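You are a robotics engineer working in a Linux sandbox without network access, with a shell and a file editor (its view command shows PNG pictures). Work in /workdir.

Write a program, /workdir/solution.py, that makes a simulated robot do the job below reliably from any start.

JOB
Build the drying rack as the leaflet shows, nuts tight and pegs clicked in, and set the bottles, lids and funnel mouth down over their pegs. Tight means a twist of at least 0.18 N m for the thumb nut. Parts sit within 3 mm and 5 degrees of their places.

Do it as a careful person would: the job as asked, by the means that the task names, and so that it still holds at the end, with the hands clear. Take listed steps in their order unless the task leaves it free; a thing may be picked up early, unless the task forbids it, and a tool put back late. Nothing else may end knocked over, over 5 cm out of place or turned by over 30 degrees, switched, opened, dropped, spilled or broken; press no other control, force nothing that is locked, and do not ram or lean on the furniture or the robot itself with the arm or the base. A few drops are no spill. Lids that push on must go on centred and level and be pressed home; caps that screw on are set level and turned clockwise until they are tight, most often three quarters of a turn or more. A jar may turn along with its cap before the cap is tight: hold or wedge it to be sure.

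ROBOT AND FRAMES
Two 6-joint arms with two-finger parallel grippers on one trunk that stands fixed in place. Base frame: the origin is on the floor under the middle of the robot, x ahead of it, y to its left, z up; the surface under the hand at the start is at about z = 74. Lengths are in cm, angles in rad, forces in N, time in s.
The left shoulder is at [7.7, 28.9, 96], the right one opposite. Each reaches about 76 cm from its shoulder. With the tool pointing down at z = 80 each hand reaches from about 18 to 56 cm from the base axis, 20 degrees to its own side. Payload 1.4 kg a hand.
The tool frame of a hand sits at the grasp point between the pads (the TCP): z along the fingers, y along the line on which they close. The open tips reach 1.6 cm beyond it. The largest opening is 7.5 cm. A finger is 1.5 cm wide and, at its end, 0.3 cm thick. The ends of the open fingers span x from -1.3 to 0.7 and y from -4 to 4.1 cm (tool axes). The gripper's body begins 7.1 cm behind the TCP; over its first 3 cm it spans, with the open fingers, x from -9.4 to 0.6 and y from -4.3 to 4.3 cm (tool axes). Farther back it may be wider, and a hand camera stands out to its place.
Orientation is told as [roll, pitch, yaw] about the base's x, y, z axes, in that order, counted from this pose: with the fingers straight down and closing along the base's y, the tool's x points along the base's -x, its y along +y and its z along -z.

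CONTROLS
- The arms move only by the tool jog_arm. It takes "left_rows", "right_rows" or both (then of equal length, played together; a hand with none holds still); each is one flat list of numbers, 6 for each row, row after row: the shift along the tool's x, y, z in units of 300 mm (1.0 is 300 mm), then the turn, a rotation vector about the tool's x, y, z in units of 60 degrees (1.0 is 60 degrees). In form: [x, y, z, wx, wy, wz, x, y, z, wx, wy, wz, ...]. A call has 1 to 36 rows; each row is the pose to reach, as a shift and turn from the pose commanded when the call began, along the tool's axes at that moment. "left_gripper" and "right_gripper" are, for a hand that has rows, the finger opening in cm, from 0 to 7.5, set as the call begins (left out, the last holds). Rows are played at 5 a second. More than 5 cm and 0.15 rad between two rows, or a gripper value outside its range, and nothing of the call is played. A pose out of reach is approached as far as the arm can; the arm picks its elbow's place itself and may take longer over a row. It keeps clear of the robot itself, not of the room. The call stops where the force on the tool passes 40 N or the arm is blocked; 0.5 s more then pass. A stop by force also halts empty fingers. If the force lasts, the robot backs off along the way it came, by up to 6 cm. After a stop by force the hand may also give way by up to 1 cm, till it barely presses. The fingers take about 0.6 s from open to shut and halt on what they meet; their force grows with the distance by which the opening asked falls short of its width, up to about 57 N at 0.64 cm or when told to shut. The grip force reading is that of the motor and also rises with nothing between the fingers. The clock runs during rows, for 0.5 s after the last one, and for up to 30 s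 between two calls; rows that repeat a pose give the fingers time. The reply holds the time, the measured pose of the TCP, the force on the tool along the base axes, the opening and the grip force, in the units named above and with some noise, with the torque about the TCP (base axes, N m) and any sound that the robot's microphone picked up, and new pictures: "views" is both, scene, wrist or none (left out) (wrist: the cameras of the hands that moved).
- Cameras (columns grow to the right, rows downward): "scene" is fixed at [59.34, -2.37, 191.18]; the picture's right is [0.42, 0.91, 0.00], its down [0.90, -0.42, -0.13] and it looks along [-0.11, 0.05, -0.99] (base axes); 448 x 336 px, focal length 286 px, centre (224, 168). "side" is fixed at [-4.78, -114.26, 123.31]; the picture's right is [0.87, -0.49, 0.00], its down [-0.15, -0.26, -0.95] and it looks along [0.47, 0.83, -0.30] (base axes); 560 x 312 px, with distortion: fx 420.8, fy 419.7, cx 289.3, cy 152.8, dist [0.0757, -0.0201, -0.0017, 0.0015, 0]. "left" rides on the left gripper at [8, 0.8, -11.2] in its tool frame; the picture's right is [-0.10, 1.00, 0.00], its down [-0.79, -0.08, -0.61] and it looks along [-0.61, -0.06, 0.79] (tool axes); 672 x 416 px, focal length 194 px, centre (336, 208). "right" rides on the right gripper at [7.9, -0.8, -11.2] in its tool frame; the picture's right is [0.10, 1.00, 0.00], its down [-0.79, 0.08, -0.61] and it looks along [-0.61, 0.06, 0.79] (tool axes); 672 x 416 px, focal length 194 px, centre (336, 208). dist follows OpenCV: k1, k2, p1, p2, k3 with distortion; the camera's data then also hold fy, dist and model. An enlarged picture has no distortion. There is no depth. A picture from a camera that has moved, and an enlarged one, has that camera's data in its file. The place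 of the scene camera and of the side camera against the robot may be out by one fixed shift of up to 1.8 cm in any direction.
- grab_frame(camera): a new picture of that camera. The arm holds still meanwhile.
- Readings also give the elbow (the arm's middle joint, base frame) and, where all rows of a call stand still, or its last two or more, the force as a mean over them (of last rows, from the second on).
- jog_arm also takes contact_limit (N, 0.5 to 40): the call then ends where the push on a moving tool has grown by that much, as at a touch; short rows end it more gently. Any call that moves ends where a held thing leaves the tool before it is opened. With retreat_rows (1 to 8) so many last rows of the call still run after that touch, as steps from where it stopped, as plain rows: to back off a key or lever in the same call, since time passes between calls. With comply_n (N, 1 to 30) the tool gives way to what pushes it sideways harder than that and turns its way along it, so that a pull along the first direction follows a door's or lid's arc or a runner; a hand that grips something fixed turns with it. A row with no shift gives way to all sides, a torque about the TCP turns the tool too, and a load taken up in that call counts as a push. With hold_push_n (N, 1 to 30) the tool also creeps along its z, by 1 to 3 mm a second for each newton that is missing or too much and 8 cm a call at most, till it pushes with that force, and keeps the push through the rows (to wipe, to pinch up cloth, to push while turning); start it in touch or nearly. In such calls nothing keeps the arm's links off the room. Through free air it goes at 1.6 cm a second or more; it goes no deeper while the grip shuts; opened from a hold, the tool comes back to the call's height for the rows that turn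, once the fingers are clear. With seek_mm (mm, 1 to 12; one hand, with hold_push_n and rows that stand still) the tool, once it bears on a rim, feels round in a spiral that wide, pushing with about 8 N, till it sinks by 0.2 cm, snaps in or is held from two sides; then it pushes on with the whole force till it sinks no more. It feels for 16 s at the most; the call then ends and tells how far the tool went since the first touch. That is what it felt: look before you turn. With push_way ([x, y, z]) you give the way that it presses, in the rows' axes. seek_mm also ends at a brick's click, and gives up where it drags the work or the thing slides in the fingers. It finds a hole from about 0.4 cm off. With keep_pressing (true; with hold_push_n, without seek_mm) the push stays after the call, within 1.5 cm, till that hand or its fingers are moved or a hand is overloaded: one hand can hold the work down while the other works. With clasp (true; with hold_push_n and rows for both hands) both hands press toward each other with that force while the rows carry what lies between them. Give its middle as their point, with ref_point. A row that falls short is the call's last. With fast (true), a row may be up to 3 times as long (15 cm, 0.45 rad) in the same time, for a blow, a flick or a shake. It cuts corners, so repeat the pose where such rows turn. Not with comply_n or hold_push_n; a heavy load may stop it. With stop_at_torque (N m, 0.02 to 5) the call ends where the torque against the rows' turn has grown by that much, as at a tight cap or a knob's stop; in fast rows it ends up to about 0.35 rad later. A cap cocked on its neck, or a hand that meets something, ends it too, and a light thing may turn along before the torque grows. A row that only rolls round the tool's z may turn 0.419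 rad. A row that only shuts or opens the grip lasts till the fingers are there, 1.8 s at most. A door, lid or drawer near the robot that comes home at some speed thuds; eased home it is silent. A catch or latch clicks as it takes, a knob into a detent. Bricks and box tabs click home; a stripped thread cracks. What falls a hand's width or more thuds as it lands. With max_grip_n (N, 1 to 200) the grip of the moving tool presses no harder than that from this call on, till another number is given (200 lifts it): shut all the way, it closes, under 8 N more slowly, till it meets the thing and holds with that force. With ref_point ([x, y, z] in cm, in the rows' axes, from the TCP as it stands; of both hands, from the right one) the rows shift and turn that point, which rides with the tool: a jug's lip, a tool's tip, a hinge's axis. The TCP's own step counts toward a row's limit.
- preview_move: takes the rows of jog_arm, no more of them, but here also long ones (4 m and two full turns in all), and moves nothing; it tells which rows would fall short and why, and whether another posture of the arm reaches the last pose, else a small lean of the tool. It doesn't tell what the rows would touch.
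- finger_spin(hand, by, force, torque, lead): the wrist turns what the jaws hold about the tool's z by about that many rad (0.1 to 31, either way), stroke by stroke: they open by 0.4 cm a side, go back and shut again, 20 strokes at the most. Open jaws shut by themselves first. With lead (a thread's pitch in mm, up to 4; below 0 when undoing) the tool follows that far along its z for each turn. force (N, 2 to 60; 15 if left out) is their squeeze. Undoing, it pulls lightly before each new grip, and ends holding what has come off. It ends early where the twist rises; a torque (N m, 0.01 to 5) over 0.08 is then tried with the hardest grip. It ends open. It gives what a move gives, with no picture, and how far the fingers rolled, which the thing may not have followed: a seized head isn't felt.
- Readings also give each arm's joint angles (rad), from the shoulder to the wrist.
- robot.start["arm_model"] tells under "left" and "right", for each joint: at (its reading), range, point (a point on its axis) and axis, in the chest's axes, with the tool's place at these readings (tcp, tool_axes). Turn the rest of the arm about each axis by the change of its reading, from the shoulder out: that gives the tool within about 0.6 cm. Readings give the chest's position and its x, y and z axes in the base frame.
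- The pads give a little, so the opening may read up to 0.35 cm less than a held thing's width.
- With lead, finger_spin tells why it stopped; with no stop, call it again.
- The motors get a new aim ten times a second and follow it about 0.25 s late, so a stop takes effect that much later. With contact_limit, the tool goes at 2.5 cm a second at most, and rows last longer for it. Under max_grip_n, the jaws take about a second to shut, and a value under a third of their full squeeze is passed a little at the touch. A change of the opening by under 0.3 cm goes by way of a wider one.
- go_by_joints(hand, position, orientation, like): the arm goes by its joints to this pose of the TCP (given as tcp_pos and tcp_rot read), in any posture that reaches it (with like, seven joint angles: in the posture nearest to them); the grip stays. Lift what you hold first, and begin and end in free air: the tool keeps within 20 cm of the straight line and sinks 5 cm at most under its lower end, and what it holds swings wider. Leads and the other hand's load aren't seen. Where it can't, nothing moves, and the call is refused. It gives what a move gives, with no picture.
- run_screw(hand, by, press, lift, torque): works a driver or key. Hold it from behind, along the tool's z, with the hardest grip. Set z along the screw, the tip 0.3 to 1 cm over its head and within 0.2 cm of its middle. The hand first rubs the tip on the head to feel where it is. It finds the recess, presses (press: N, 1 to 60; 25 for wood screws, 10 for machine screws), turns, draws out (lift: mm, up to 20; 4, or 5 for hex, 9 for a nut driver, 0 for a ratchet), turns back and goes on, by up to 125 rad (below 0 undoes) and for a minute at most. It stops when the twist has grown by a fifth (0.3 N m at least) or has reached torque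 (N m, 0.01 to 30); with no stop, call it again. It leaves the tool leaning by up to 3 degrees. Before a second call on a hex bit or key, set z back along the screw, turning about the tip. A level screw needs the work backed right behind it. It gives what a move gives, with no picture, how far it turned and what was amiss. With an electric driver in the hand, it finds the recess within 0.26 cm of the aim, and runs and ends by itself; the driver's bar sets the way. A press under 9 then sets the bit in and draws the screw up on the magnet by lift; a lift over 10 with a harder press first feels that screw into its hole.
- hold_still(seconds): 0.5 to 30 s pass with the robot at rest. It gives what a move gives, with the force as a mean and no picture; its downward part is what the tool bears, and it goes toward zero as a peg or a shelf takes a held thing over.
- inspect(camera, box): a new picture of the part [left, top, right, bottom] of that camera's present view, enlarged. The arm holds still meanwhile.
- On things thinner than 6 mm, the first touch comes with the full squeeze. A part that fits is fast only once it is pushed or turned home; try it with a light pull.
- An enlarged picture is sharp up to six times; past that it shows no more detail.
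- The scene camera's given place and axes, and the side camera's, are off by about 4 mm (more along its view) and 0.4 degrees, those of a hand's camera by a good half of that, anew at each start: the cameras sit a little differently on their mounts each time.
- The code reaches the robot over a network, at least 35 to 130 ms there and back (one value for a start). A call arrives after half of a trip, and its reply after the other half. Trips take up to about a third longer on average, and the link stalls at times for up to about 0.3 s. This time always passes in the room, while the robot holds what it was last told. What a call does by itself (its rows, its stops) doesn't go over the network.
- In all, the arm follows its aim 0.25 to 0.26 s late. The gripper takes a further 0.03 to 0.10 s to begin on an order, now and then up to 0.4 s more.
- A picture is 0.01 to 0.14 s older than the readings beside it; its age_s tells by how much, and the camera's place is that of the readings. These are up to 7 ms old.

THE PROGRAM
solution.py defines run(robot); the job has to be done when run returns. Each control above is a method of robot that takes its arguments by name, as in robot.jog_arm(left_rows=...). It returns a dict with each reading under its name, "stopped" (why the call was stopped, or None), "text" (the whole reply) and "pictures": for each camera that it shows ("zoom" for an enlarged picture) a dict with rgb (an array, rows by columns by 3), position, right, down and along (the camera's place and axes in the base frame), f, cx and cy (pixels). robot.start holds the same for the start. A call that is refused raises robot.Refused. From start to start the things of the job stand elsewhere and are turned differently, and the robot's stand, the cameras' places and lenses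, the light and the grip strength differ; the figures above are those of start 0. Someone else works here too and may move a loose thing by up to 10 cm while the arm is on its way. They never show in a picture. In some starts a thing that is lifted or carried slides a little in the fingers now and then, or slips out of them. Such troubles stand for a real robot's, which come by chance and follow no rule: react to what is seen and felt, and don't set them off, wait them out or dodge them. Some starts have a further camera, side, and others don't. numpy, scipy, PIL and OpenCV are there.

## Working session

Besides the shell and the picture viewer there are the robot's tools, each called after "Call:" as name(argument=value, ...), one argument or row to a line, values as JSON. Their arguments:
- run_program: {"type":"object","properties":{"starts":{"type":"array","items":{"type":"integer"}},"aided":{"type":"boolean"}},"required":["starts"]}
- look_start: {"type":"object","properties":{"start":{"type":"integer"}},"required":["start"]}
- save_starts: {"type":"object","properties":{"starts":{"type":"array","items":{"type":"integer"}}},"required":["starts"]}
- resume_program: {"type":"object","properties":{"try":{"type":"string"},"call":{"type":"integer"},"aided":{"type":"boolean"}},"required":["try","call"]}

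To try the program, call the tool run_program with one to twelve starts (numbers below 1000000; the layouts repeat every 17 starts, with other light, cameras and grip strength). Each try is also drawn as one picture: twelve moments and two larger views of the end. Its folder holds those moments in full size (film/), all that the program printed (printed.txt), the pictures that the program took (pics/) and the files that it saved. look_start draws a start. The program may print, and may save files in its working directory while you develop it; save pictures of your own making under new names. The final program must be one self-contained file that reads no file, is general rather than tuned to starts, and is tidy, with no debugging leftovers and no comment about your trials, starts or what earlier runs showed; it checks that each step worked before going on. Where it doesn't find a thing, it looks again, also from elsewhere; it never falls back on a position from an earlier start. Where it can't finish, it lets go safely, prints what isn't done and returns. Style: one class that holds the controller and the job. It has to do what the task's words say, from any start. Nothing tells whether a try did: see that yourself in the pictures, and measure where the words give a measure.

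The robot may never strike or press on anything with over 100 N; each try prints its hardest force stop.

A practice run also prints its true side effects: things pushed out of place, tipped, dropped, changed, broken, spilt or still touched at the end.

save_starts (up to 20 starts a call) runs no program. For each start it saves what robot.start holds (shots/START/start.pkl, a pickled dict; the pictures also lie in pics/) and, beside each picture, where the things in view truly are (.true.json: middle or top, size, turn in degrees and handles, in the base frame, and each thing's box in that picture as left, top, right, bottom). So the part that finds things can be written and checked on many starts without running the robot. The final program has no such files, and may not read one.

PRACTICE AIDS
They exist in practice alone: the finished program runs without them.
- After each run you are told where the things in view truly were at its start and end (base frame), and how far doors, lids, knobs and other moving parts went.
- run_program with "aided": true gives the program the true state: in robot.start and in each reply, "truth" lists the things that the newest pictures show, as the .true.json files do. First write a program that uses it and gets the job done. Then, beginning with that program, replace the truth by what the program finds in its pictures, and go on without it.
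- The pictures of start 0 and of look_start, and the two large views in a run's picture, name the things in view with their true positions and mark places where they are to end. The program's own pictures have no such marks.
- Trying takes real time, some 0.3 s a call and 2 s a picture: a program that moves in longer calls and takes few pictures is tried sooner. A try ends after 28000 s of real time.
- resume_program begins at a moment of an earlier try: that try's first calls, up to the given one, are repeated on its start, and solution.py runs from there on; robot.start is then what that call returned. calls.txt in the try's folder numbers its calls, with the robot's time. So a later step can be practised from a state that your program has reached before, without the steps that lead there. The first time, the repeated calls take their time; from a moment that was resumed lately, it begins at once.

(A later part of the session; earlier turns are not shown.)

View /tmp/m.png

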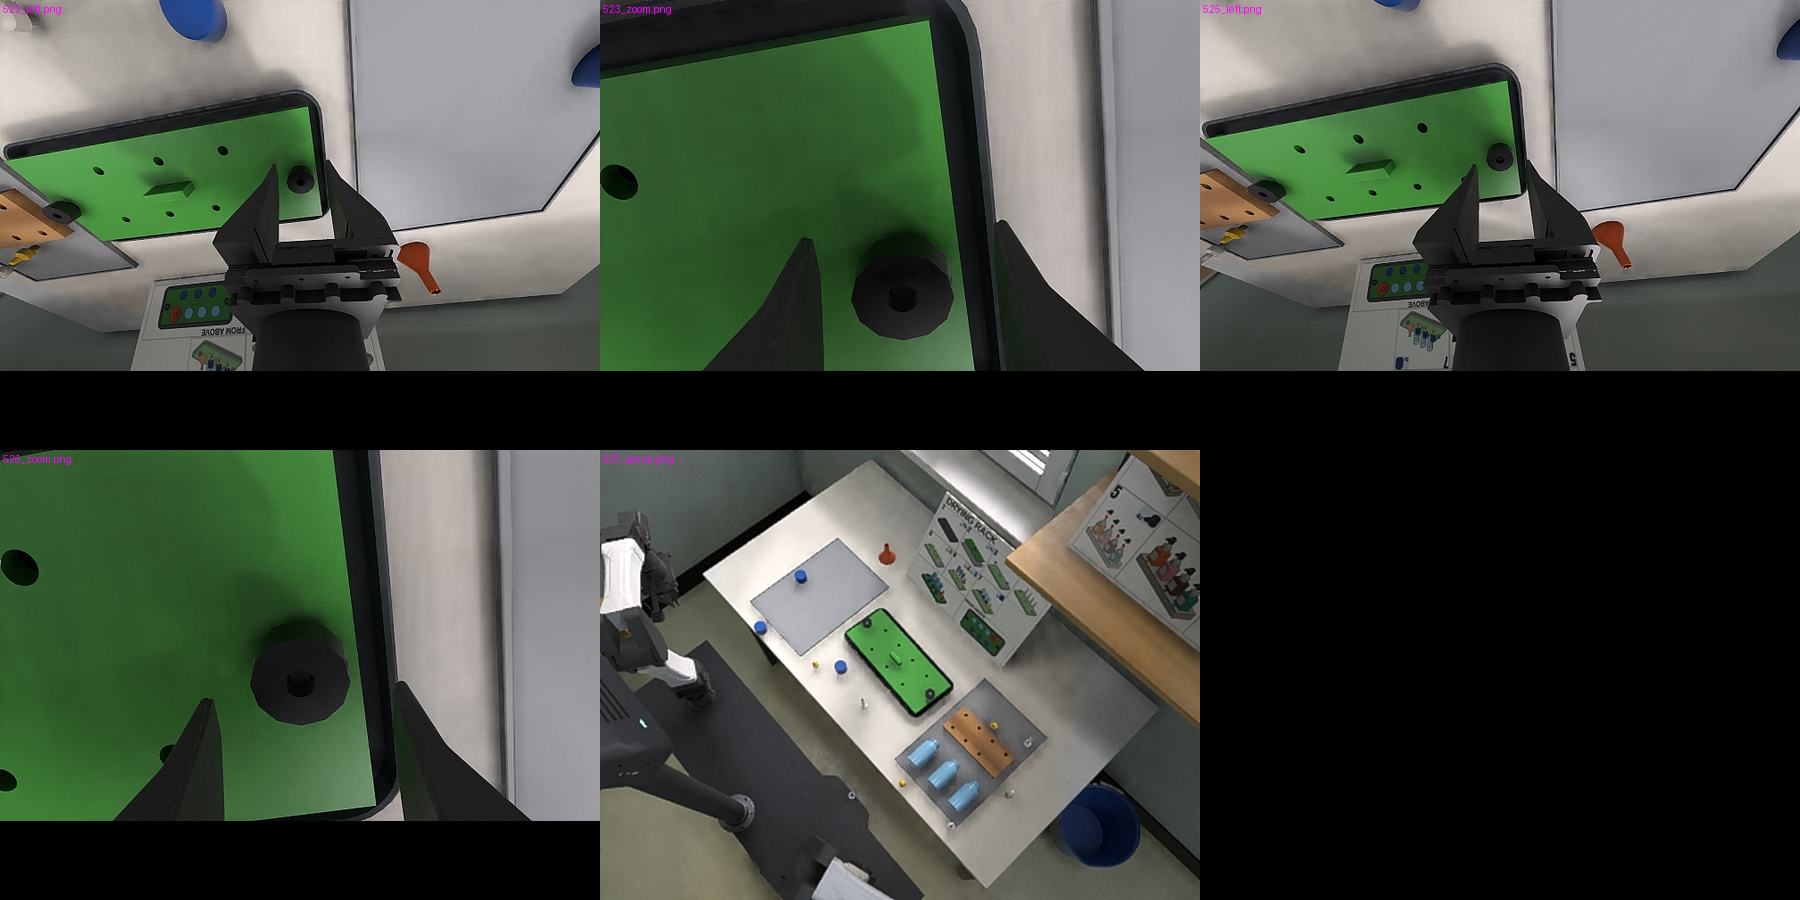

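```bash
cd /workdir; wc -l src/*; cat src/80_job.py
```

```text
    46 src/10_head.py
    79 src/15_helpers.py
   155 src/17_shapes.py
    39 src/20_init.py
   211 src/30_arm.py
   207 src/40_vision.py
    90 src/45_calib.py
   147 src/50_find.py
   161 src/55_survey.py
   194 src/60_plan.py
   324 src/70_hand.py
   274 src/80_job.py
     3 src/99_run.py
  1930 total
    # ------------------------------------------------------------------ the steps of the job

    def bring(self, kind, place, height):
        """Brings a part to a height over a place in the deck's frame. Gives its arm, and the place as it is spun."""
        arm, goal = self.fetch(kind, self.deck.pose @ place)
        self.travel(arm, self.holding(arm, raised(goal, height)))
        return arm, invert(self.deck.pose) @ goal

    def seat(self):
        """The deck's pose on the pan's studs, its row of four holes away from the robot."""
        return raised(self.pan.pose, DECK_HEIGHT) @ level(0, 0, 0, np.pi * (self.pan.pose[0, 1] < 0))

    def sight_pan(self, view, shift):
        """Where a picture shows the pan, which is in doubt by a shift. None if it shows too little of it."""
        doubt = swung(spread(shift, 0.02 * shift), view.eye, self.pan.pose)
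        fit = self.locate(self.pan, self.pan.pose, doubt, [view], 5)
        self.show(view, self.pan, fit, "pan")
        if fit.points > 30 and (fit.score < 0.25 or np.linalg.norm((fit.pose - self.pan.pose)[:2, 3]) > 0.9):
            raise Mishap("the pan is not where it was")
        return level(*fit.pose[:2, 3], TABLE, yaw_of(fit.pose)) if fit.points > 30 else None

    def mount_deck(self):
        """Lays the deck on the pan's studs. It hides them on the way, so the empty hand looks at the pan first."""
        deck, pan, move = self.deck, self.pan, self.choose([self.deck], self.seat())
        if move.cost < np.inf:
            over = raised(self.seat(), 8.0) @ move.grasp
            tools = frame(np.outer([7, 5, 3, 0], unit(over[:3, 0] * [1, 1, 0]))) @ over
            self.reach_in(move.arm, tools[np.argmax(np.minimum(self.joints_for(move.arm, tools)[1], 0.05))], move.width + NARROW)
            seen = self.sight_pan(self.look(move.arm), 0.3)
            self.move_rack(np.eye(4) if seen is None else seen @ invert(pan.pose))
        arm, _ = self.fetch("deck", self.seat())
        self.sight_pan(self.look(None, carry(pan.pose, SHAPES["pan"].corners * 1.2)), 0.3)
        self.travel(arm, self.holding(arm, raised(self.seat(), 5.0)))
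        for yaw in np.array([0, 0.6, -0.6, 1.2, -1.2]) * DEG:
            goal = self.seat() @ level(0, 0, 0, yaw)
            self.gauge(arm)
            self.settle(arm, self.holding(arm, raised(goal, 3.0)))
            self.gauge(arm)
            if any(height < 1.95 for height in self.taps(arm, goal, 2.4, 9)):
                self.gauge(arm)
                self.log("found at", deck.pose[:2, 3], np.degrees(yaw_of(deck.pose)), pan.pose[:2, 3], np.degrees(yaw_of(pan.pose)))
                self.log("ends", carry(invert(goal) @ deck.pose, STUD_HOLES)[:, 2])
                if carry(invert(goal) @ deck.pose, STUD_HOLES)[:, 2].max() < 2.15:
                    break
        else:
            raise Mishap("the deck did not find its studs")
        deck.home = goal = level(*deck.pose[:2, 3], goal[2, 3], yaw_of(deck.pose))
        for height in (1.2, 0.0):
            self.slide(arm, self.holding(arm, raised(goal, height)), 3.0, push=(deck.grip[:3, 3], 3, 3))
        self.log("down", difference(self.tool(arm) @ deck.grip, self.seat()) * [1, 1, 1, 57, 57, 57])
        self.release(arm)
        deck.pose, view = self.seat(), self.look(arm)
        doubt = swung(spread(0.25, 0.006), view.eye, pan.pose)
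        fits = [self.locate(thing, thing.pose, doubt, [view], 5) for thing in (deck, pan)]
        self.log("seated", [(round(fit.score, 2), fit.points) for fit in fits], difference(fits[0].pose, fits[1].pose))
        if min(fit.score for fit in fits) < 0.3 or np.linalg.norm((fits[0].pose - fits[1].pose)[:2, 3]) > 0.7:
            raise Mishap("the deck is not seated")
        return deck

    def start_nut(self, place):
        """Sets a thumb nut on a stud."""
        arm, place = self.bring("nut", place, 4.5)
        nut = arm.held
        goals = (self.line_up(arm, place, heights) for heights in ((3.0, 1.7), (1.9,)))
        if not any(height < 0.77 for goal in goals for height in self.taps(arm, goal, 1.2, 8)):
            raise Mishap("the nut did not find its stud")
        nut.home = self.deck.pose @ place
        self.release(arm)
        if self.survey_part(arm, nut, place)[0] > 0.4:
            raise Mishap("the nut does not sit on its stud")
        nut.state, nut.turned = "started", 0.0
        return nut

    def widest_stroke(self, nut, goal):
        """The arm and the grasp that can turn a nut farthest, with the nut's first and last spin."""
        relief, strokes = self.relief(nut), []
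        grasps, widths, _, drawbacks = self.grasps("nut")
        for arm in self.arms.values():
            costs, poses = self.stances(arm, "nut", goal, grasps, widths, relief, NARROW, 48)
            for grasp, drawback, row in zip(grasps, drawbacks, np.roll(costs, 24, 1)):
                edges = np.flatnonzero(np.diff(np.r_[0, row < 2.2, 0])).reshape(-1, 2)
                strokes += [Record(arm=arm, grasp=grasp, first=yaw_of(poses[end - 25]), span=(end - 1 - begin) * 7.5 * DEG,
                                   drawback=drawback + row[begin:end].mean()) for begin, end in edges]
        if not strokes:
            raise Mishap("the nut is out of reach")
        return max(strokes, key=lambda stroke: stroke.span - stroke.drawback)

    def tighten(self, nut, place):
        """Screws a nut down stroke by stroke, at last in small steps, till it resists with well over the twist asked for."""
        stroke = self.widest_stroke(nut, self.deck.pose @ place)
        arm, middle, unseen, twist = stroke.arm, stroke.span / 2, np.inf, 0.0
        self.log("stroke", arm.name, np.degrees(stroke.span), stroke.grasp[:3, 2:].T)

        def tools(angles, lift=0.0):
            centre = (self.deck.pose @ place)[:3, 3] + (max(NUT_REST - PITCH * nut.turned / (2 * np.pi), 0) + lift) * UP
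            return frame(centre, turn(np.multiply.outer(stroke.first - angles, UP))) @ stroke.grasp

        def swing(start, end, **options):
            angles = np.linspace(start, end, 2 + int(abs(end - start) / 0.15))[1:]
            return self.follow(arm, self.joints_for(arm, tools(angles))[0], **options)

        while twist < TIGHT:
            if nut.turned > 2.5 * FREE_RUN:
                raise Failed("a nut does not get tight")
            if unseen > 9:
                self.reach_in(arm, tools(middle, 3.0), nut.width + 1.6)
                self.sight_rack(arm, nut, 4.0)
                self.slide(arm, tools(middle), 6.0)
                swing(middle, 0.0, rest=1)
                unseen = 0.0
            self.settle(arm, tools(0.0))
            self.fingers(arm, 0.0)
            if abs(arm.gap - nut.width) > 0.5:
                nut.state = "loose"
                raise Mishap("the nut is not on its stud")
            angle, twist = np.clip(FREE_RUN - nut.turned, 0.1, stroke.span), 0.0
            if not swing(0.0, angle, push=([0, 0, 1], 2, 2), stop_at_torque=0.4):
                angle, unseen = (0.3 - difference(self.tool(arm), tools(0.0))[5]) % (2 * np.pi) - 0.3, np.inf
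            while angle < stroke.span - 0.1 and twist < TIGHT and arm.gap > nut.width - 0.5:
                step = 0.2 if arm.moment[2] < 0.2 else 0.08
                push = 4 + 14 * np.clip(arm.moment[2], 0, TIGHT)  # it keeps the pan from turning along
                swing(angle, angle + step, push=([0, 0, 1], push, push), rest=1)
                angle, twist = angle + step, arm.moment[2]
                self.log("twist", np.degrees(nut.turned + angle), arm.moment, arm.gap)
            nut.turned, unseen = nut.turned + max(angle, 0.5), unseen + angle
            self.log("stroked", arm.gap, np.degrees(nut.turned), arm.moment, arm.force)
            self.relax(arm)
            self.fingers(arm, nut.width + 1.6)
            if unseen > 9 or twist >= TIGHT:
                swing(angle, middle)
                self.rise(arm, 3.0)
            else:
                swing(angle, 0.0, rest=1)
        return arm

    def fit_nut(self, place):
        nut = next((thing for thing in self.things if thing.state == "started"), None) or self.start_nut(place)
        arm = self.tighten(nut, place)
        nut.pose = self.deck.pose @ place
        if self.survey_part(arm, nut, place)[1] > 0.45:
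            raise Mishap("the nut is not down")
        return nut

    def insert_peg(self, kind, place):
        """Sets a peg in a hole and presses it. Gives the arm that holds it."""
        arm, place = self.bring(kind, place, 4.5)
        for heights in ((3.0, 1.5), (1.7,)):
            seat = self.line_up(arm, place, heights)
            if any(self.bear_down(arm, seat) for _ in self.taps(arm, seat, 1.0, 6)):
                return arm
        raise Mishap("the peg did not find its hole")

    def press_peg(self, peg, seat):
        """Grips a peg that stands in its hole and presses it. Gives the arm that holds it."""
        for _ in range(3):
            move = self.plan(peg, seat, 0)
            if move.cost < np.inf:
                self.tried.append(move)
                self.pick(move)
                if move.arm.held:
                    self.bear_down(move.arm, move.end)
                    return move.arm
        raise Mishap("the peg could not be gripped in its hole")

    def fit_peg(self, kind, place):
        """Clicks a peg into a hole. One that sticks halfway is never pulled, lest the rack come along, but pressed anew."""
        for _ in range(3):
            seat = self.deck.pose @ place
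            stuck = [thing for thing in self.things if thing.kind == kind and np.linalg.norm((thing.pose - seat)[:3, 3]) < 0.85]
            arm = self.press_peg(stuck[0], seat) if stuck else self.insert_peg(kind, place)
            peg = arm.held
            peg.home = self.tool(arm) @ peg.grip
            self.release(arm)
            peg.pose = self.deck.pose @ place
            if "snap" in self.heard:
                return peg
            _, above, lean = self.survey_part(arm, peg, place)
        if above < 0.12 and lean < 2.5 * DEG:
            return peg
        peg.pose = self.flipped(kind, peg.pose) if kind == "short peg" else peg.pose  # its ends are easily mixed up
        raise Mishap("the peg did not click")

    def fit_cover(self, kind, place):
        """Sets a bottle, a lid or the funnel mouth down over a peg."""
        for astray in ASTRAY:
            arm, spun = self.bring(kind, place, COVERS[kind] + 2.5)
            cover, goal = arm.held, self.line_up(arm, spun, (COVERS[kind] + 1.6, 1.2))
            self.settle(arm, self.holding(arm, raised(goal, 0.08)), 0.06)
            self.log("set down", difference(self.tool(arm) @ cover.grip, goal) * [1, 1, 1, 57, 57, 57])
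            self.release(arm)
            aside, above, lean = self.survey_part(arm, cover, spun)
            if aside < astray and above < 0.6 and lean < 4 * DEG:
                return cover
        raise Mishap(f"the {kind} does not sit right")

    @staticmethod
    def place(step):
        """Where a step's part belongs, in the deck's frame."""
        kind, hole = STEPS[step]
        return frame(np.array(hole) - ("peg" in kind) * UP)

    def install(self, step):
        """Does one step of the leaflet."""
        kind, place, self.heard = STEPS[step][0], self.place(step), ""
        if kind == "deck":
            thing = self.mount_deck()
        elif kind == "nut":
            thing = self.fit_nut(place)
        elif kind in COVERS:
            thing = self.fit_cover(kind, place)
        else:
            thing = self.fit_peg(kind, place)
        thing.state, self.done[step], self.shunned = "placed", thing, []

    def open_steps(self):
        return [step for step in range(len(STEPS)) if step not in self.done or self.done[step].state != "placed"]

    def clear_hands(self):
        """Puts back what a hand still holds, and takes both hands away from the table."""
        for arm in self.arms.values():
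            if arm.held is not None and not self.grips(arm):
                arm.held = None
            thing = arm.held
            if thing is not None:
                thing.returns += 1
                if thing.returns > 2 or np.linalg.norm((self.tool(arm) @ thing.grip - thing.home)[:3, 3]) < 1.2:
                    self.release(arm)
                else:
                    self.lift(arm)
                    self.put_down(arm, thing.home)
            elif self.tool(arm)[2, 3] < TABLE + 14:
                self.fingers(arm, arm.gap + NARROW)
                self.rise(arm, 4.0)
        for arm in self.arms.values():
            self.park(arm)

    def work(self):
        """Does the job. After a mishap it clears its hands, looks everything over and goes on from there."""
        mishaps, unsure, inspected = Counter(), False, False
        try:
            while True:
                step = min(self.open_steps(), default=None)
                try:
                    if unsure:
                        self.clear_hands()
                        if self.deck is not None:
                            self.take_stock(step)
                        unsure = False
                    elif self.deck is None:
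                        self.survey()
                    elif step is not None:
                        self.log("STEP", step, STEPS[step][0])
                        self.install(step)
                        self.save(str(step))
                        inspected = False
                    elif not inspected:
                        unsure = inspected = True
                    else:
                        break
                except (Mishap, self.robot.Refused, np.linalg.LinAlgError) as mishap:
                    self.log("MISHAP", mishap)
                    mishaps[step], unsure = mishaps[step] + 1, True
                    self.shunned += self.tried[-1:]
                    if step == 0 and mishaps[step] % 3 == 0:  # the first survey itself may have been wrong
                        self.deck = None
                    if mishaps[step] > 7:
                        raise Failed(mishap) from mishap
        except Failed as error:
            print(f"Stopped: {error}. Not done:", ", ".join(STEPS[step][0] for step in self.open_steps()))
        for _ in range(4):
            with suppress(Mishap, self.robot.Refused):
                self.clear_hands()
                break
```

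```bash
cd /workdir; cat src/55_survey.py; cat runs/052_start77/printed.txt; cat runs/052_start74/printed.txt
```

```text
    # ------------------------------------------------------------------ looking the table over

    def scene_pictures(self, middle):
        """Enlarged pictures of the scene camera that cover the table round a point."""
        corners = np.array(list(itertools.product((-15, 15), (-15, 15), (0,))))
        return [self.look(None, middle + [x, y, 0] + corners) for x, y in itertools.product((-12, 14), (-42, -14, 14, 42))]

    def hand_pictures(self, arm):
        """A wide picture of a hand's camera, and two enlarged ones of the half that the hand leaves free."""
        return [self.look(arm)] + [self.look(arm, box=[left, 20, left + 336, 228]) for left in (15, 321)]

    def tour(self, arm, middle):
        """The pictures that a hand takes at its stations, which differ a little from round to round."""
        side, groups = SIDE[arm.name], []
        for ahead, beside, height, yaw, tilt in np.array(STATIONS) + (0, 1, -1)[self.rounds % 3] * np.array([2, 4, 0, 25, 0]):
            place = [max(middle[0] + ahead, 26), middle[1] + side * beside, height]
            tilts = turn(np.arange(tilt, 50, 5)[:, None] * [0, -DEG, 0])
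            tools = frame(place, turn(side * yaw * DEG * UP) @ tilts @ FINGERS_DOWN)
            joints, room = self.inverse(arm.name, tools)
            if (room > 0.08).any():
                self.follow(arm, [joints[room > 0.08][0]], grip=7.5, rest=4)
                groups.append(self.hand_pictures(arm))
        self.park(arm)
        return groups

    def find_leaflet(self, views, overview):
        """The leaflet, known by the plan that is printed on it. It stands somewhere behind the pan."""
        plan, fits = Record(kind="plan", pose=None), []
        green = cv2.GaussianBlur(overview[0] @ SHAPES["deck"].tint.astype(np.float32), (0, 0), 10)
        behind = GRID - self.pan.pose[:2, 3]
        for row, column in peaks(green * (behind[..., 0] > 12) * (np.abs(behind[..., 1]) < 30), 16, 3, 0.1):
            place = np.r_[GRID[row, column], TABLE]
            shown = self.best_views(views, place + [-1, 0, 4], 5)
            fits += [self.locate(plan, level(*(place + [back, 10.2, 0])), spread(1.8, 1e-3, 1e-3, 0.12), shown, 6, 0.1)
                     for back in (-3, -7)]
        fit = max(fits, key=self.merit, default=None)
        self.log("leaflet", np.array([self.merit(one) for one in fits]), fit and fit.pose[:3, 3] - self.pan.pose[:3, 3])
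        if fit is not None and self.merit(fit) > 0.22:
            pose = fit.pose
        else:  # the hands keep clear of the room right behind the pan
            pose = level(*(self.pan.pose[:3, 3] + [16, 0, 0]))
        self.things.append(Record(kind="leaflet", state="fixed", pose=pose))

    def look_round(self, middle):
        """Pictures of the table round a point, in groups by the camera's pose."""
        groups = [[self.look()] + self.scene_pictures(middle)]
        for arm in self.arms.values():
            groups += self.tour(arm, middle)
        self.rounds += 1
        return groups

    def search(self, kind, groups, height, least=0.38):
        """The pose of the pan, the deck or the block in the first group of pictures that shows it well, or in the best."""
        best = Record(score=0.0, points=0)
        for group in groups:
            if self.merit(best) < PLAIN:
                best = max([best, *self.landmark_fits(kind, group, height)], key=self.merit)
        self.log("search", kind, self.merit(best))
        return level(*best.pose[:2, 3], height, yaw_of(best.pose)) if self.merit(best) > least else None

    def survey(self):
        """Calibrates the arms and the cameras, and finds everything on the table."""
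        for arm in self.arms.values():
            self.follow(arm, [PARKED * [SIDE[arm.name], 1, 1, 1, 1, 1]], grip=0.3)
        self.things = self.things[:1]
        pose = self.search("pan", [[self.look()]], TABLE, PLAIN)
        if pose is None:
            pose = self.search("pan", self.look_round(np.array([45, 0, TABLE])), TABLE)
        if pose is None:
            raise Mishap("the pan was not found")
        self.pan = Record(kind="pan", state="placed", pose=pose)
        self.things.append(self.pan)
        groups = self.look_round(pose[:3, 3])
        views = sum(groups, [])
        for arm in self.arms.values():
            self.sight_fingertips(arm, [view for view in views if view.arm is arm])
        for view in views:
            view.eye = self.eye(view)
        deck, block = (Record(kind=kind, state="loose", pose=self.search(kind, groups, LANDMARK_HEIGHTS[kind])) for kind in TRAYS)
        if deck.pose is None:
            raise Mishap("the deck was not found")
        self.things += [thing for thing in (deck, block) if thing.pose is not None]
        for shift, spin in ((1.0, 2.5 * DEG), (0.3, 0.4 * DEG)):
            sightings = [one for group in groups for one in self.sight_landmarks(
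                group[:1] if shift == 1 and group[0].arm else group, *((shift, spin) if group[0].arm else (0.3, 0.003)))]
            self.calibrate(sightings)
            self.log("calibrated", len(sightings), [np.degrees(arm.offsets) for arm in self.arms.values()])
            for view in views:
                view.eye = self.eye(view)
        self.things += [Record(kind=thing.kind + " tray", state="fixed",
                               pose=level(*carry(thing.pose, TRAYS[thing.kind])[:2], TABLE, yaw_of(thing.pose)))
                        for thing in self.things if thing.kind in TRAYS]
        self.things += [Record(kind="stud", state="placed", pose=self.pan.pose @ frame(hole)) for hole in STUD_HOLES]
        self.find_leaflet(views, self.overview([view for group in groups for view in group[1:]], TABLE + 1.3))
        self.find_all_parts(views)
        self.deck = deck
        self.save("survey", views)

    def move_rack(self, step):
        for thing in self.things:
            if thing.state in ("started", "placed"):
                thing.pose = step @ thing.pose

    def riders(self, thing):
        """What is fast to the seated deck, and so shows where it is."""
        return [other for other in self.things if thing is self.deck and thing.state == other.state == "placed"
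                and other.kind in ("pan", "long peg", "short peg")]

    def find_again(self, thing, groups):
        """The pose of the pan, the deck or the block, where it was or elsewhere. A loose one may have landed askew."""
        views = [view for group in groups for view in (group[:1] if group[0].arm else group[1:])]
        loose, fits = thing.state == "loose", []
        fit = self.locate(thing, thing.pose, spread(0.5, 0.002, 0.05, 0.02), views, 5, 0.07, riders=self.riders(thing))
        self.log("again", thing.kind, self.merit(fit), difference(fit.pose, thing.pose))
        if self.merit(fit) > (PLAIN if loose else 0.22):
            return fit.pose
        things, self.things = self.things, [other for other in self.things if other.state == "fixed"]
        pose, self.things = self.search(thing.kind, groups, LANDMARK_HEIGHTS[thing.kind] if loose else thing.pose[2, 3]), things
        if pose is not None and not loose:
            return pose @ level(0, 0, 0, np.pi * (pose[0, 1] * thing.pose[0, 1] < 0))
        if pose is not None:
            fits = [self.locate(thing, raised(pose, rise), spread(0.4, 0.03, 0.6, 0.02), views, 6, 0.07) for rise in (0, 1.5, 3)]
        fit = max([fit] + fits, key=self.merit)
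        if self.merit(fit) < 0.22 and thing.kind != "block":
            raise Mishap(f"the {thing.kind} was not found")
        return fit.pose

    def still_there(self, thing, views):
        """Whether a part is about where it was last known to be. One that has left its seat counts as loose."""
        shown = self.best_views(views, carry(thing.pose, BULGES[thing.kind] * UP), 5, thing)
        fit = self.locate(thing, thing.pose, spread(0.3, 0.04), shown, 4, 0.07)
        step = difference(fit.pose, thing.pose)
        self.log("still there", thing.kind, thing.state, self.merit(fit), fit.points, step * [1, 1, 1, 57, 57, 57])
        if thing.state == "placed":
            if fit.points < 100 or (self.merit(fit) > 0.5 * SURE[thing.kind] and np.abs(step * [1, 1, 1, 5, 5, 0]).max() < 0.7):
                return True
        thing.state = "loose"
        self.refit(thing, fit.pose)
        return self.merit(fit) - self.distrust(thing) > 0.9 * SURE[thing.kind]

    def take_stock(self, step):
        """Looks the table over again, and finds anew all that is not fast on the rack."""
        groups = self.look_round(self.pan.pose[:3, 3])
        views = sum(groups, [])
        base = self.deck if self.deck.state == "placed" else self.pan
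        self.move_rack(self.find_again(base, groups) @ invert(base.pose))
        for thing in self.things:
            if thing.kind in TRAYS and thing.state == "loose":
                thing.pose = self.find_again(thing, groups)
        for thing in list(self.things):
            movable = thing.kind in COVERS or (thing.kind in COUNTS and thing.state == "loose")
            if movable and not self.still_there(thing, views):
                self.things = [other for other in self.things if other is not thing]
        if step and self.missing(STEPS[step][0]):  # it may have dropped into its place
            thing = Record(kind=STEPS[step][0], state="loose", pose=raised(self.deck.pose @ self.place(step), 0.2))
            known = [other.pose for other in self.things if other.kind == thing.kind]
            if all(np.linalg.norm((pose - thing.pose)[:2, 3]) > 2 for pose in known) and self.still_there(thing, views):
                self.things.append(thing)
        self.find_all_parts(views)
        self.save(f"stock{self.rounds}", views)

Stopped: no bottle was found. Not done: bottle, lid, lid, lid
Stopped: the rack is not where it was. Not done: nut, long peg, long peg, long peg, long peg, short peg, short peg, short peg, funnel, bottle, bottle, bottle, lid, lid, lid
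```

```bash
cd /workdir; cat src/70_hand.py
```

```text
    # ------------------------------------------------------------------ measuring from close by

    def close_up(self, arm, thing, margin, more=()):
        """An enlarged picture of a thing, with a margin round it and more points in it."""
        points = np.vstack([carry(thing.pose, SHAPES[thing.kind].corners[::5])] + list(more))
        return self.look(arm, (points[:, None] + margin * np.vstack([np.eye(3), -np.eye(3)])).reshape(-1, 3))

    def fit_closely(self, thing, guess, doubt, view):
        """Fits a part to a close-up, the more loosely the larger it is."""
        return self.locate(thing, guess, doubt, [view], 5, np.clip(0.016 * SHAPES[thing.kind].radius, 0.015, 0.035), 0.6)

    @staticmethod
    def refit(thing, pose):
        """Gives a thing a new pose, which for a round part leaves its spin about its axis as it was."""
        between = pose[:3, :3].T @ thing.pose[:3, :3]
        spin = np.arctan2(between[1, 0] - between[0, 1], between[0, 0] + between[1, 1])
        thing.pose = pose if thing.kind == "deck" else pose @ level(0, 0, 0, spin)

    def floor_under(self, thing, point):
        return point[2] - self.headroom(frame(point), np.zeros((1, 3)), self.relief(thing, thing.pose), (0,))[0]

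    def examine(self, arm, thing, shift):
        """Measures a resting part from close by. Tells whether it is about where it was thought to be."""
        view = self.close_up(arm, thing, 1.0 + 2 * shift)
        if thing.kind == "deck":
            fit = self.locate(thing, thing.pose, spread(shift, 0.01, 0.15, 0.02), [view], 5)
        else:
            fit = self.fit_closely(thing, thing.pose, spread(shift, 0.07, 0.2), view)
            if thing.kind == "short peg" and abs(fit.pose[:3, 2] @ unit((fit.pose - view.eye)[:3, 3])) < 0.65 > fit.pose[2, 2]:
                ways = fit.pose, self.flipped(thing.kind, fit.pose)
                fit, other = (self.fit_closely(thing, pose, spread(0.2, 0.07), view) for pose in ways)
                self.log("flip", self.merit(fit), self.merit(other))
                fit = other if self.merit(other) > self.merit(fit) + 0.04 else fit
            elif fit.pose[2, 2] > np.cos(7 * DEG):
                middle = carry(fit.pose, BULGES[thing.kind] * UP)
                floor = self.floor_under(thing, middle)
                guess = level(middle[0], middle[1], floor if abs(floor - fit.pose[2, 3]) < 0.45 else fit.pose[2, 3])
                upright = self.fit_closely(thing, guess, spread(0.2, 0.004, 0.1), view)
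                fit = upright if upright.score > fit.score - 0.05 else fit
        self.show(view, thing, fit, "examine")
        if self.merit(fit) < CLOSE[thing.kind] * (0.85 if self.distrust(thing) else 1):  # missed here before, yet seen again
            return False
        self.refit(thing, fit.pose)
        return True

    @staticmethod
    def grips(arm):
        """Whether the fingers still have the part between them."""
        return arm.gap > arm.held.width - 0.55

    def fit_held(self, thing, tool, view):
        """Fits a held part to a close-up: near its last place in the fingers, unless it fits clearly better slid or pivoted."""
        axes, pinch, fits = np.kron(np.eye(2), tool[:3, :3]), tool @ frame(0.8 * UP), []
        for slip, pivot in ((1, 0), (4, 0), (2, 0.2), (2, -0.2), (2, 0.4), (2, -0.4)):
            guess = pinch @ frame(rotation=turn([0, pivot, 0])) @ invert(pinch) @ thing.pose
            doubt = np.diag(np.square([0.12 * slip, 0.08, 0.12 * slip, 0.02, 0.035 * slip, 0.02]))
            fits.append(self.fit_closely(thing, guess, swung(axes @ doubt @ axes.T, pinch, guess), view))
        self.log("held", np.array([self.merit(fit) for fit in fits]))
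        best = max(fits, key=self.merit)
        return best if self.merit(best) > 1.2 * self.merit(fits[0]) else fits[0]

    def gauge(self, arm, view=None):
        """Measures how the held part sits in the fingers."""
        thing, tool = arm.held, self.tool(arm)
        if not self.grips(arm):
            raise Mishap(f"the {thing.kind} slipped out")
        thing.pose = tool @ thing.grip
        view = view or self.close_up(arm, thing, 1.4)
        fit = self.fit_held(thing, tool, view)
        self.show(view, thing, fit, "gauge")
        if self.merit(fit) > CLOSE[thing.kind]:
            self.refit(thing, fit.pose)
            thing.grip = invert(tool) @ thing.pose

    def sight_rack(self, arm, thing, margin, more=()):
        """Moves the rack and all that is on it to where a hand's camera sees it. Gives the close-up of a thing that it took.

        A large shift counts only once the arm has come to rest, and a poor view only confirms the rack's place.
        """
        deck, merits = self.deck, []
        guess = level(*deck.pose[:2, 3], TABLE + DECK_HEIGHT, yaw_of(deck.pose))
        for shift, yaw in ((0.3, 0.01), (0.4, 0.01), (0.7, 0.02), (1.5, 0.08)):
            if merits:
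                self.read(self.robot.hold_still(seconds=1.0))
            views = [self.look(arm), self.close_up(arm, thing, margin, more)]
            doubt = swung(spread(0.2, 0.01), views[0].eye, guess) + spread(shift, 0, 0, yaw)
            fit = self.locate(deck, guess, doubt, views, 5, riders=self.riders(deck))
            self.show(views[-1], deck, fit, "rack")
            merits.append(self.merit(fit))
            if merits[-1] > 0.3 and (len(merits) > 1 or np.linalg.norm((fit.pose - deck.pose)[:3, 3]) < 0.5):
                self.move_rack(fit.pose @ invert(deck.pose))
                return views[1]
        if merits[1] < 0.21:
            raise Mishap("the rack is not where it was")
        return views[1]

    def survey_part(self, arm, thing, place):
        """Measures a part on the rack, and gives how far it is from a place: aside, above and leaning."""
        view = self.sight_rack(arm, thing, 1.8)
        fit = max((self.fit_closely(thing, raised(thing.pose, rise), spread(0.15, 0.03, 0.2), view)
                   for rise in ((0,) if thing.kind in COVERS else (0, 0.5))), key=self.merit)
        self.show(view, thing, fit, "check")
        if self.merit(fit) < 0.8 * CLOSE[thing.kind]:
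            raise Mishap(f"the {thing.kind} is not where it was put")
        self.refit(thing, fit.pose)
        miss = invert(self.deck.pose @ place) @ thing.pose
        self.log("sits", thing.kind, miss[:3, 3], np.degrees(miss[:2, 2]))
        middle = carry(miss, SHAPES[thing.kind].middle)
        if thing.kind in COVERS:  # it rests on the deck, so a seeming height is in part an error of range
            ray = unit(middle - (invert(self.deck.pose @ place) @ view.eye)[:3, 3])
            middle -= miss[2, 3] * ray[2] / (ray[2] ** 2 + 0.36) * ray
        self.log("middle", middle, (self.deck.pose @ place)[:2, :2] @ middle[:2])
        return np.linalg.norm(middle[:2]), miss[2, 3], np.arctan2(np.linalg.norm(miss[:2, 2]), miss[2, 2])

    # ------------------------------------------------------------------ taking and putting

    def carried_points(self, arm):
        """Points on a hand and on what it holds, in the tool's frame."""
        points = [BODY_POINTS, self.both_fingers(np.vstack([TIP_POINTS[::3], ROOT_POINTS]), max(arm.gap, 4))]
        if arm.held is not None:
            points += [carry(arm.held.grip, skin(piece, 2.0)) for piece in SHAPES[arm.held.kind].pieces]
        return np.vstack(points)

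    def travel(self, arm, goal, grip=None):
        """Goes up, across over everything and down to a pose of the tool."""
        relief, points = {2.0: np.maximum(self.relief(arm.held)[2.0], TABLE + 6.5)}, self.carried_points(arm)
        ends, columns, ways = (self.tool(arm), goal), [], []
        for pose in ends:
            joints, room = self.joints_for(arm, frame(np.arange(0, 25, 1.5)[:, None] * UP) @ pose)
            columns.append(joints[:max(1, np.argmin(np.r_[room, -1] > 0.01))])
        for lift, fold in itertools.product((-99, 0, 3, 6, 9, 12, 16, 21), (0.0, 0.5, 1.0)):
            top = min(pose[2, 3] for pose in ends) + lift
            up, down = (joints[:1 + max(0, int((top - pose[2, 3]) / 1.5))] for joints, pose in zip(columns, ends))
            shares = np.linspace(0, 1, 25)[1:-1, None]
            across = up[-1] + shares * (down[-1] - up[-1])
            across[:, 1:4] += fold * np.sin(np.pi * shares) * (PARKED - across)[:, 1:4]
            spare = self.headroom(self.tool(arm, across), points, relief, (2.0,))[0].min()
            ways.append((min(spare, 2.0), -len(ways), np.vstack([up[1:], across, down[::-1]])))
            if spare >= 2.0:
                break
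        self.log("travel", arm.name, len(ways), round(max(way[0] for way in ways), 1))
        self.follow(arm, max(ways, key=lambda way: way[:2])[2], grip=grip, rest=4)

    def park(self, arm):
        joints = PARKED * [SIDE[arm.name], 1, 1, 1, 1, 1]
        if np.abs(arm.joints - joints).max() > 0.1:
            self.travel(arm, self.tool(arm, joints))

    def reach_in(self, arm, goal, grip=None):
        """Travels to a pose once the other arm is out of the way."""
        self.park(next(other for other in self.arms.values() if other is not arm))
        self.travel(arm, goal, grip)

    def rise(self, arm, height):
        """Goes straight up into free air."""
        self.slide(arm, raised(self.tool(arm), height), 6.0, rest=2)
        if arm.adrift:
            self.anchor(arm)

    def lift(self, arm):
        """Raises the held part. One that is over a peg rises till it is off it, or it would bend the peg on its way."""
        place = (self.tool(arm) @ arm.held.grip)[:3, 3]
        pegs = [thing for thing in self.things if "peg" in thing.kind and thing.state == "placed"]
        ways = [carry(peg.pose, SHAPES[peg.kind].length * UP) - place for peg in pegs]
        self.rise(arm, max([3.5] + [way[2] + 1.5 for way in ways if np.linalg.norm(way[:2]) < 2.2]))

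    @staticmethod
    def height_over(thing, tool):
        """How far the hand must rise from this pose for its fingertips to be above a thing."""
        top = carry(thing.pose, SHAPES[thing.kind].corners)[:, 2].max()
        return max(3.0, top + 1.5 - carry(tool, TIP_POINTS)[:, 2].min())

    @staticmethod
    def holding(arm, pose):
        """The tool's pose that puts the held part at pose."""
        return pose @ invert(arm.held.grip)

    def surround(self, arm, thing, grasp):
        """Lowers the open fingers round a part, and does so once more if they come to rest too high or too low."""
        lift = 0.0
        for _ in range(3):
            self.slide(arm, raised(thing.pose @ grasp, lift + 0.6), 6.0, rest=2)
            self.examine(arm, thing, 0.1)
            self.settle(arm, raised(thing.pose @ grasp, lift))
            miss = (thing.pose @ grasp - self.tool(arm))[:3, 3]
            self.log("at grasp", miss)
            if np.abs(miss).max() < 0.18:
                return
            lift += 0.6 * np.clip(miss[2], -0.3, 0.5)
            self.slide(arm, raised(thing.pose @ grasp, 1.8))
        raise Mishap(f"the hand is kept off the {thing.kind}")

    def pick(self, move):
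        """Grips a part, unless it lies so far off that the move must be planned anew."""
        thing, arm = move.thing, move.arm
        thing.pose = move.start
        over = self.height_over(thing, thing.pose @ move.grasp)
        self.reach_in(arm, raised(thing.pose @ move.grasp, over), move.width + move.play)
        if not self.examine(arm, thing, 0.35):
            self.empty_places.append((thing.kind, thing.pose[:3, 3]))
            raise Mishap(f"the {thing.kind} is not where it was")
        relief, tools = self.relief(thing, thing.pose), np.array([move.start, thing.pose]) @ move.grasp
        planned, found = self.strain(arm, tools, np.full(2, move.width), relief, move.play, 3.5)
        if found > planned + 0.7 or np.linalg.norm((thing.pose - move.start)[:3, 3]) > 1.2:
            return
        self.slide(arm, raised(thing.pose @ move.grasp, over - 0.7))
        self.surround(arm, thing, move.grasp)
        thing.grip, thing.width = invert(self.tool(arm)) @ thing.pose, move.width
        thing.home, thing.returns = thing.pose, 0
        for squeeze in (8, 200):
            self.fingers(arm, 0.0, squeeze)
            self.log("shut", arm.gap, move.width)
            if abs(arm.gap - move.width + 0.05) > 0.5:
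                self.fingers(arm, move.width + move.play)
                raise Mishap(f"the fingers missed the {thing.kind}")
        arm.held = thing

    def relax(self, arm):
        """Takes the push off the hand where it is."""
        arm.lean = np.zeros(6)
        self.follow(arm, [arm.joints])

    def release(self, arm):
        """Opens the fingers and goes straight up till they are clear of the part."""
        thing = arm.held
        self.relax(arm)
        thing.pose, arm.held = self.tool(arm) @ thing.grip, None
        for gap in (arm.gap + 0.08, thing.width + NARROW):
            self.fingers(arm, gap)
        self.rise(arm, self.height_over(thing, self.tool(arm)))

    def put_down(self, arm, pose):
        """Puts the held part on the table."""
        thing = arm.held
        self.travel(arm, self.holding(arm, raised(pose, 3.0)))
        self.gauge(arm)
        self.slide(arm, self.holding(arm, raised(pose, 0.45)), 6.0, rest=1)
        self.slide(arm, self.holding(arm, raised(pose, -0.1)), 2.0, push=(thing.grip[:3, 3], 0, 1.2), rest=1)
        self.log("set down", difference(self.tool(arm) @ thing.grip, pose) * [1, 1, 1, 57, 57, 57])
        self.release(arm)
        thing.pose = pose

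    def fetch(self, kind, goal):
        """Takes up a part so that it can go to a goal, gripping it anew on the way if need be.

        Gives the arm that holds it, and the goal with the spin that suits this arm.
        """
        for _ in range(14):
            holder = next((arm for arm in self.arms.values() if arm.held), None)
            loose = [thing for thing in self.things if thing.kind == kind and thing.state == "loose"]
            loose = [thing for thing in loose if np.linalg.norm(thing.pose[:3, 3] - goal[:3, 3]) < 3] or loose
            if not loose:
                raise Mishap(f"no {kind} was found")
            move = self.choose([holder.held] if holder else loose, goal, holder)
            if move.cost > STRAINED and holder is None:
                move = self.make_room(loose, goal, move.cost) or move
            if move.cost == np.inf:
                self.empty_places += [(kind, thing.pose[:3, 3]) for thing in loose]
                raise Mishap(f"no {kind} is within reach")
            self.log("move", move.thing.kind, move.arm.name, round(move.cost, 1), "final" if move.final else move.end[:3, 2:].T,
                     move.thing.pose[:3, 3], move.grasp[:3, 2:].T)
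            if holder is None:
                self.tried.append(move)
                self.pick(move)
                if move.arm.held:
                    self.lift(move.arm)
                    self.gauge(move.arm)
                    if move.thing.kind != kind:
                        self.put_down(move.arm, move.end)
            elif move.final:
                return holder, move.end
            else:
                self.put_down(holder, move.end)
        raise Mishap(f"the {kind} could not be gripped well")

    def line_up(self, arm, place, heights):
        """Lowers the held part over a place in the deck's frame, measuring both at each height. Gives the goal."""
        thing = arm.held
        for height in heights:
            self.slide(arm, self.holding(arm, raised(self.deck.pose @ place, height)), 6.0, rest=3)
            thing.pose = self.tool(arm) @ thing.grip
            self.gauge(arm, self.sight_rack(arm, thing, 1.5, [(self.deck.pose @ place)[:3, 3]]))
            self.log("miss", height, difference(raised(self.deck.pose @ place, height), thing.pose) * [1, 1, 1, 57, 57, 57])
        return self.deck.pose @ place

    def taps(self, arm, goal, entry, force):
        """Taps the held part down in widening circles on the rim of its place. After each it gives how high the part stands."""
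        thing, aim = arm.held, raised(goal, entry)
        for count, radius in enumerate((0.08, 0.18, 0.28, 0.2, 0.38, 0.48)):
            offsets = np.vstack([np.zeros((0 if count else 4, 3)), circle(12 if radius < 0.2 else 18) * radius, np.zeros((4, 3))])
            pushes = np.r_[np.resize([force, -2.0], len(offsets) - 2), force, force]
            commands = self.joints_for(arm, self.holding(arm, frame(offsets) @ aim))[0]
            lead = self.bands(arm, commands[0]) * [1, 0, 0, 0, 1, 1] + np.eye(6)[0] * YAW_PLAY  # the taps shake the others loose
            commands += lead * np.sign(np.diff(commands, axis=0, prepend=[arm.joints + np.eye(6)[0] * arm.play]))
            self.play(arm, commands + pushes[:, None] * self.torques(arm, commands[0], thing.grip[:3, 3]) / STIFFNESS)
            arm.lean = np.zeros(6)
            miss = (self.tool(arm) @ thing.grip - goal)[:3, 3]
            self.log("tapped", radius, difference(self.tool(arm) @ thing.grip, goal) * [1, 1, 1, 57, 57, 57])
            aim = frame(np.clip(miss, -0.3, 0.3) * [-0.5, -0.5, 0]) @ aim
            yield miss[2]

    def bear_down(self, arm, goal):
        """Presses the held peg down ever harder till it snaps, and tells whether it is in its hole.

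        The hand is kept over the hole. Left alone, it would swerve as the arm bends and sinks, and cock the peg.
        """
        peg, trim = arm.held, np.zeros(3)
        torques = self.torques(arm, arm.joints, peg.grip[:3, 3])
        bend, lag = 0.4 * FLEX * torques, self.jacobian(arm.name, arm.joints, 0 * UP)[:3] @ (torques / STIFFNESS)
        push = (torques / STIFFNESS + bend) * min(1.0, LAG / (CLICK * np.linalg.norm(lag)))
        for force, sway in PRESSES:
            clicked = "snap" in self.heard
            aside = goal[:3, 0] * (0 if clicked else sway)
            miss = (self.tool(arm, arm.joints - arm.force[2] * bend) @ peg.grip - goal)[:3, 3] - aside
            if force > CLICK and miss[2] > 0.68 and not clicked:
                return False
            trim = np.clip(trim - 0.5 * miss, -0.6, 0.6) * [1, 1, 0]
            aim = frame(trim + aside + (miss[2] - 0.15) * UP) @ goal
            with suppress(Mishap):
                self.play(arm, [self.joints_for(arm, self.holding(arm, aim))[0] + force * push] * 3)
            self.log("pressed", force, sway, difference(self.tool(arm, arm.joints - arm.force[2] * bend) @ peg.grip, goal) * [1, 1, 1, 57, 57, 57], trim, arm.force, self.heard)
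            if clicked:
                break
        return True
```

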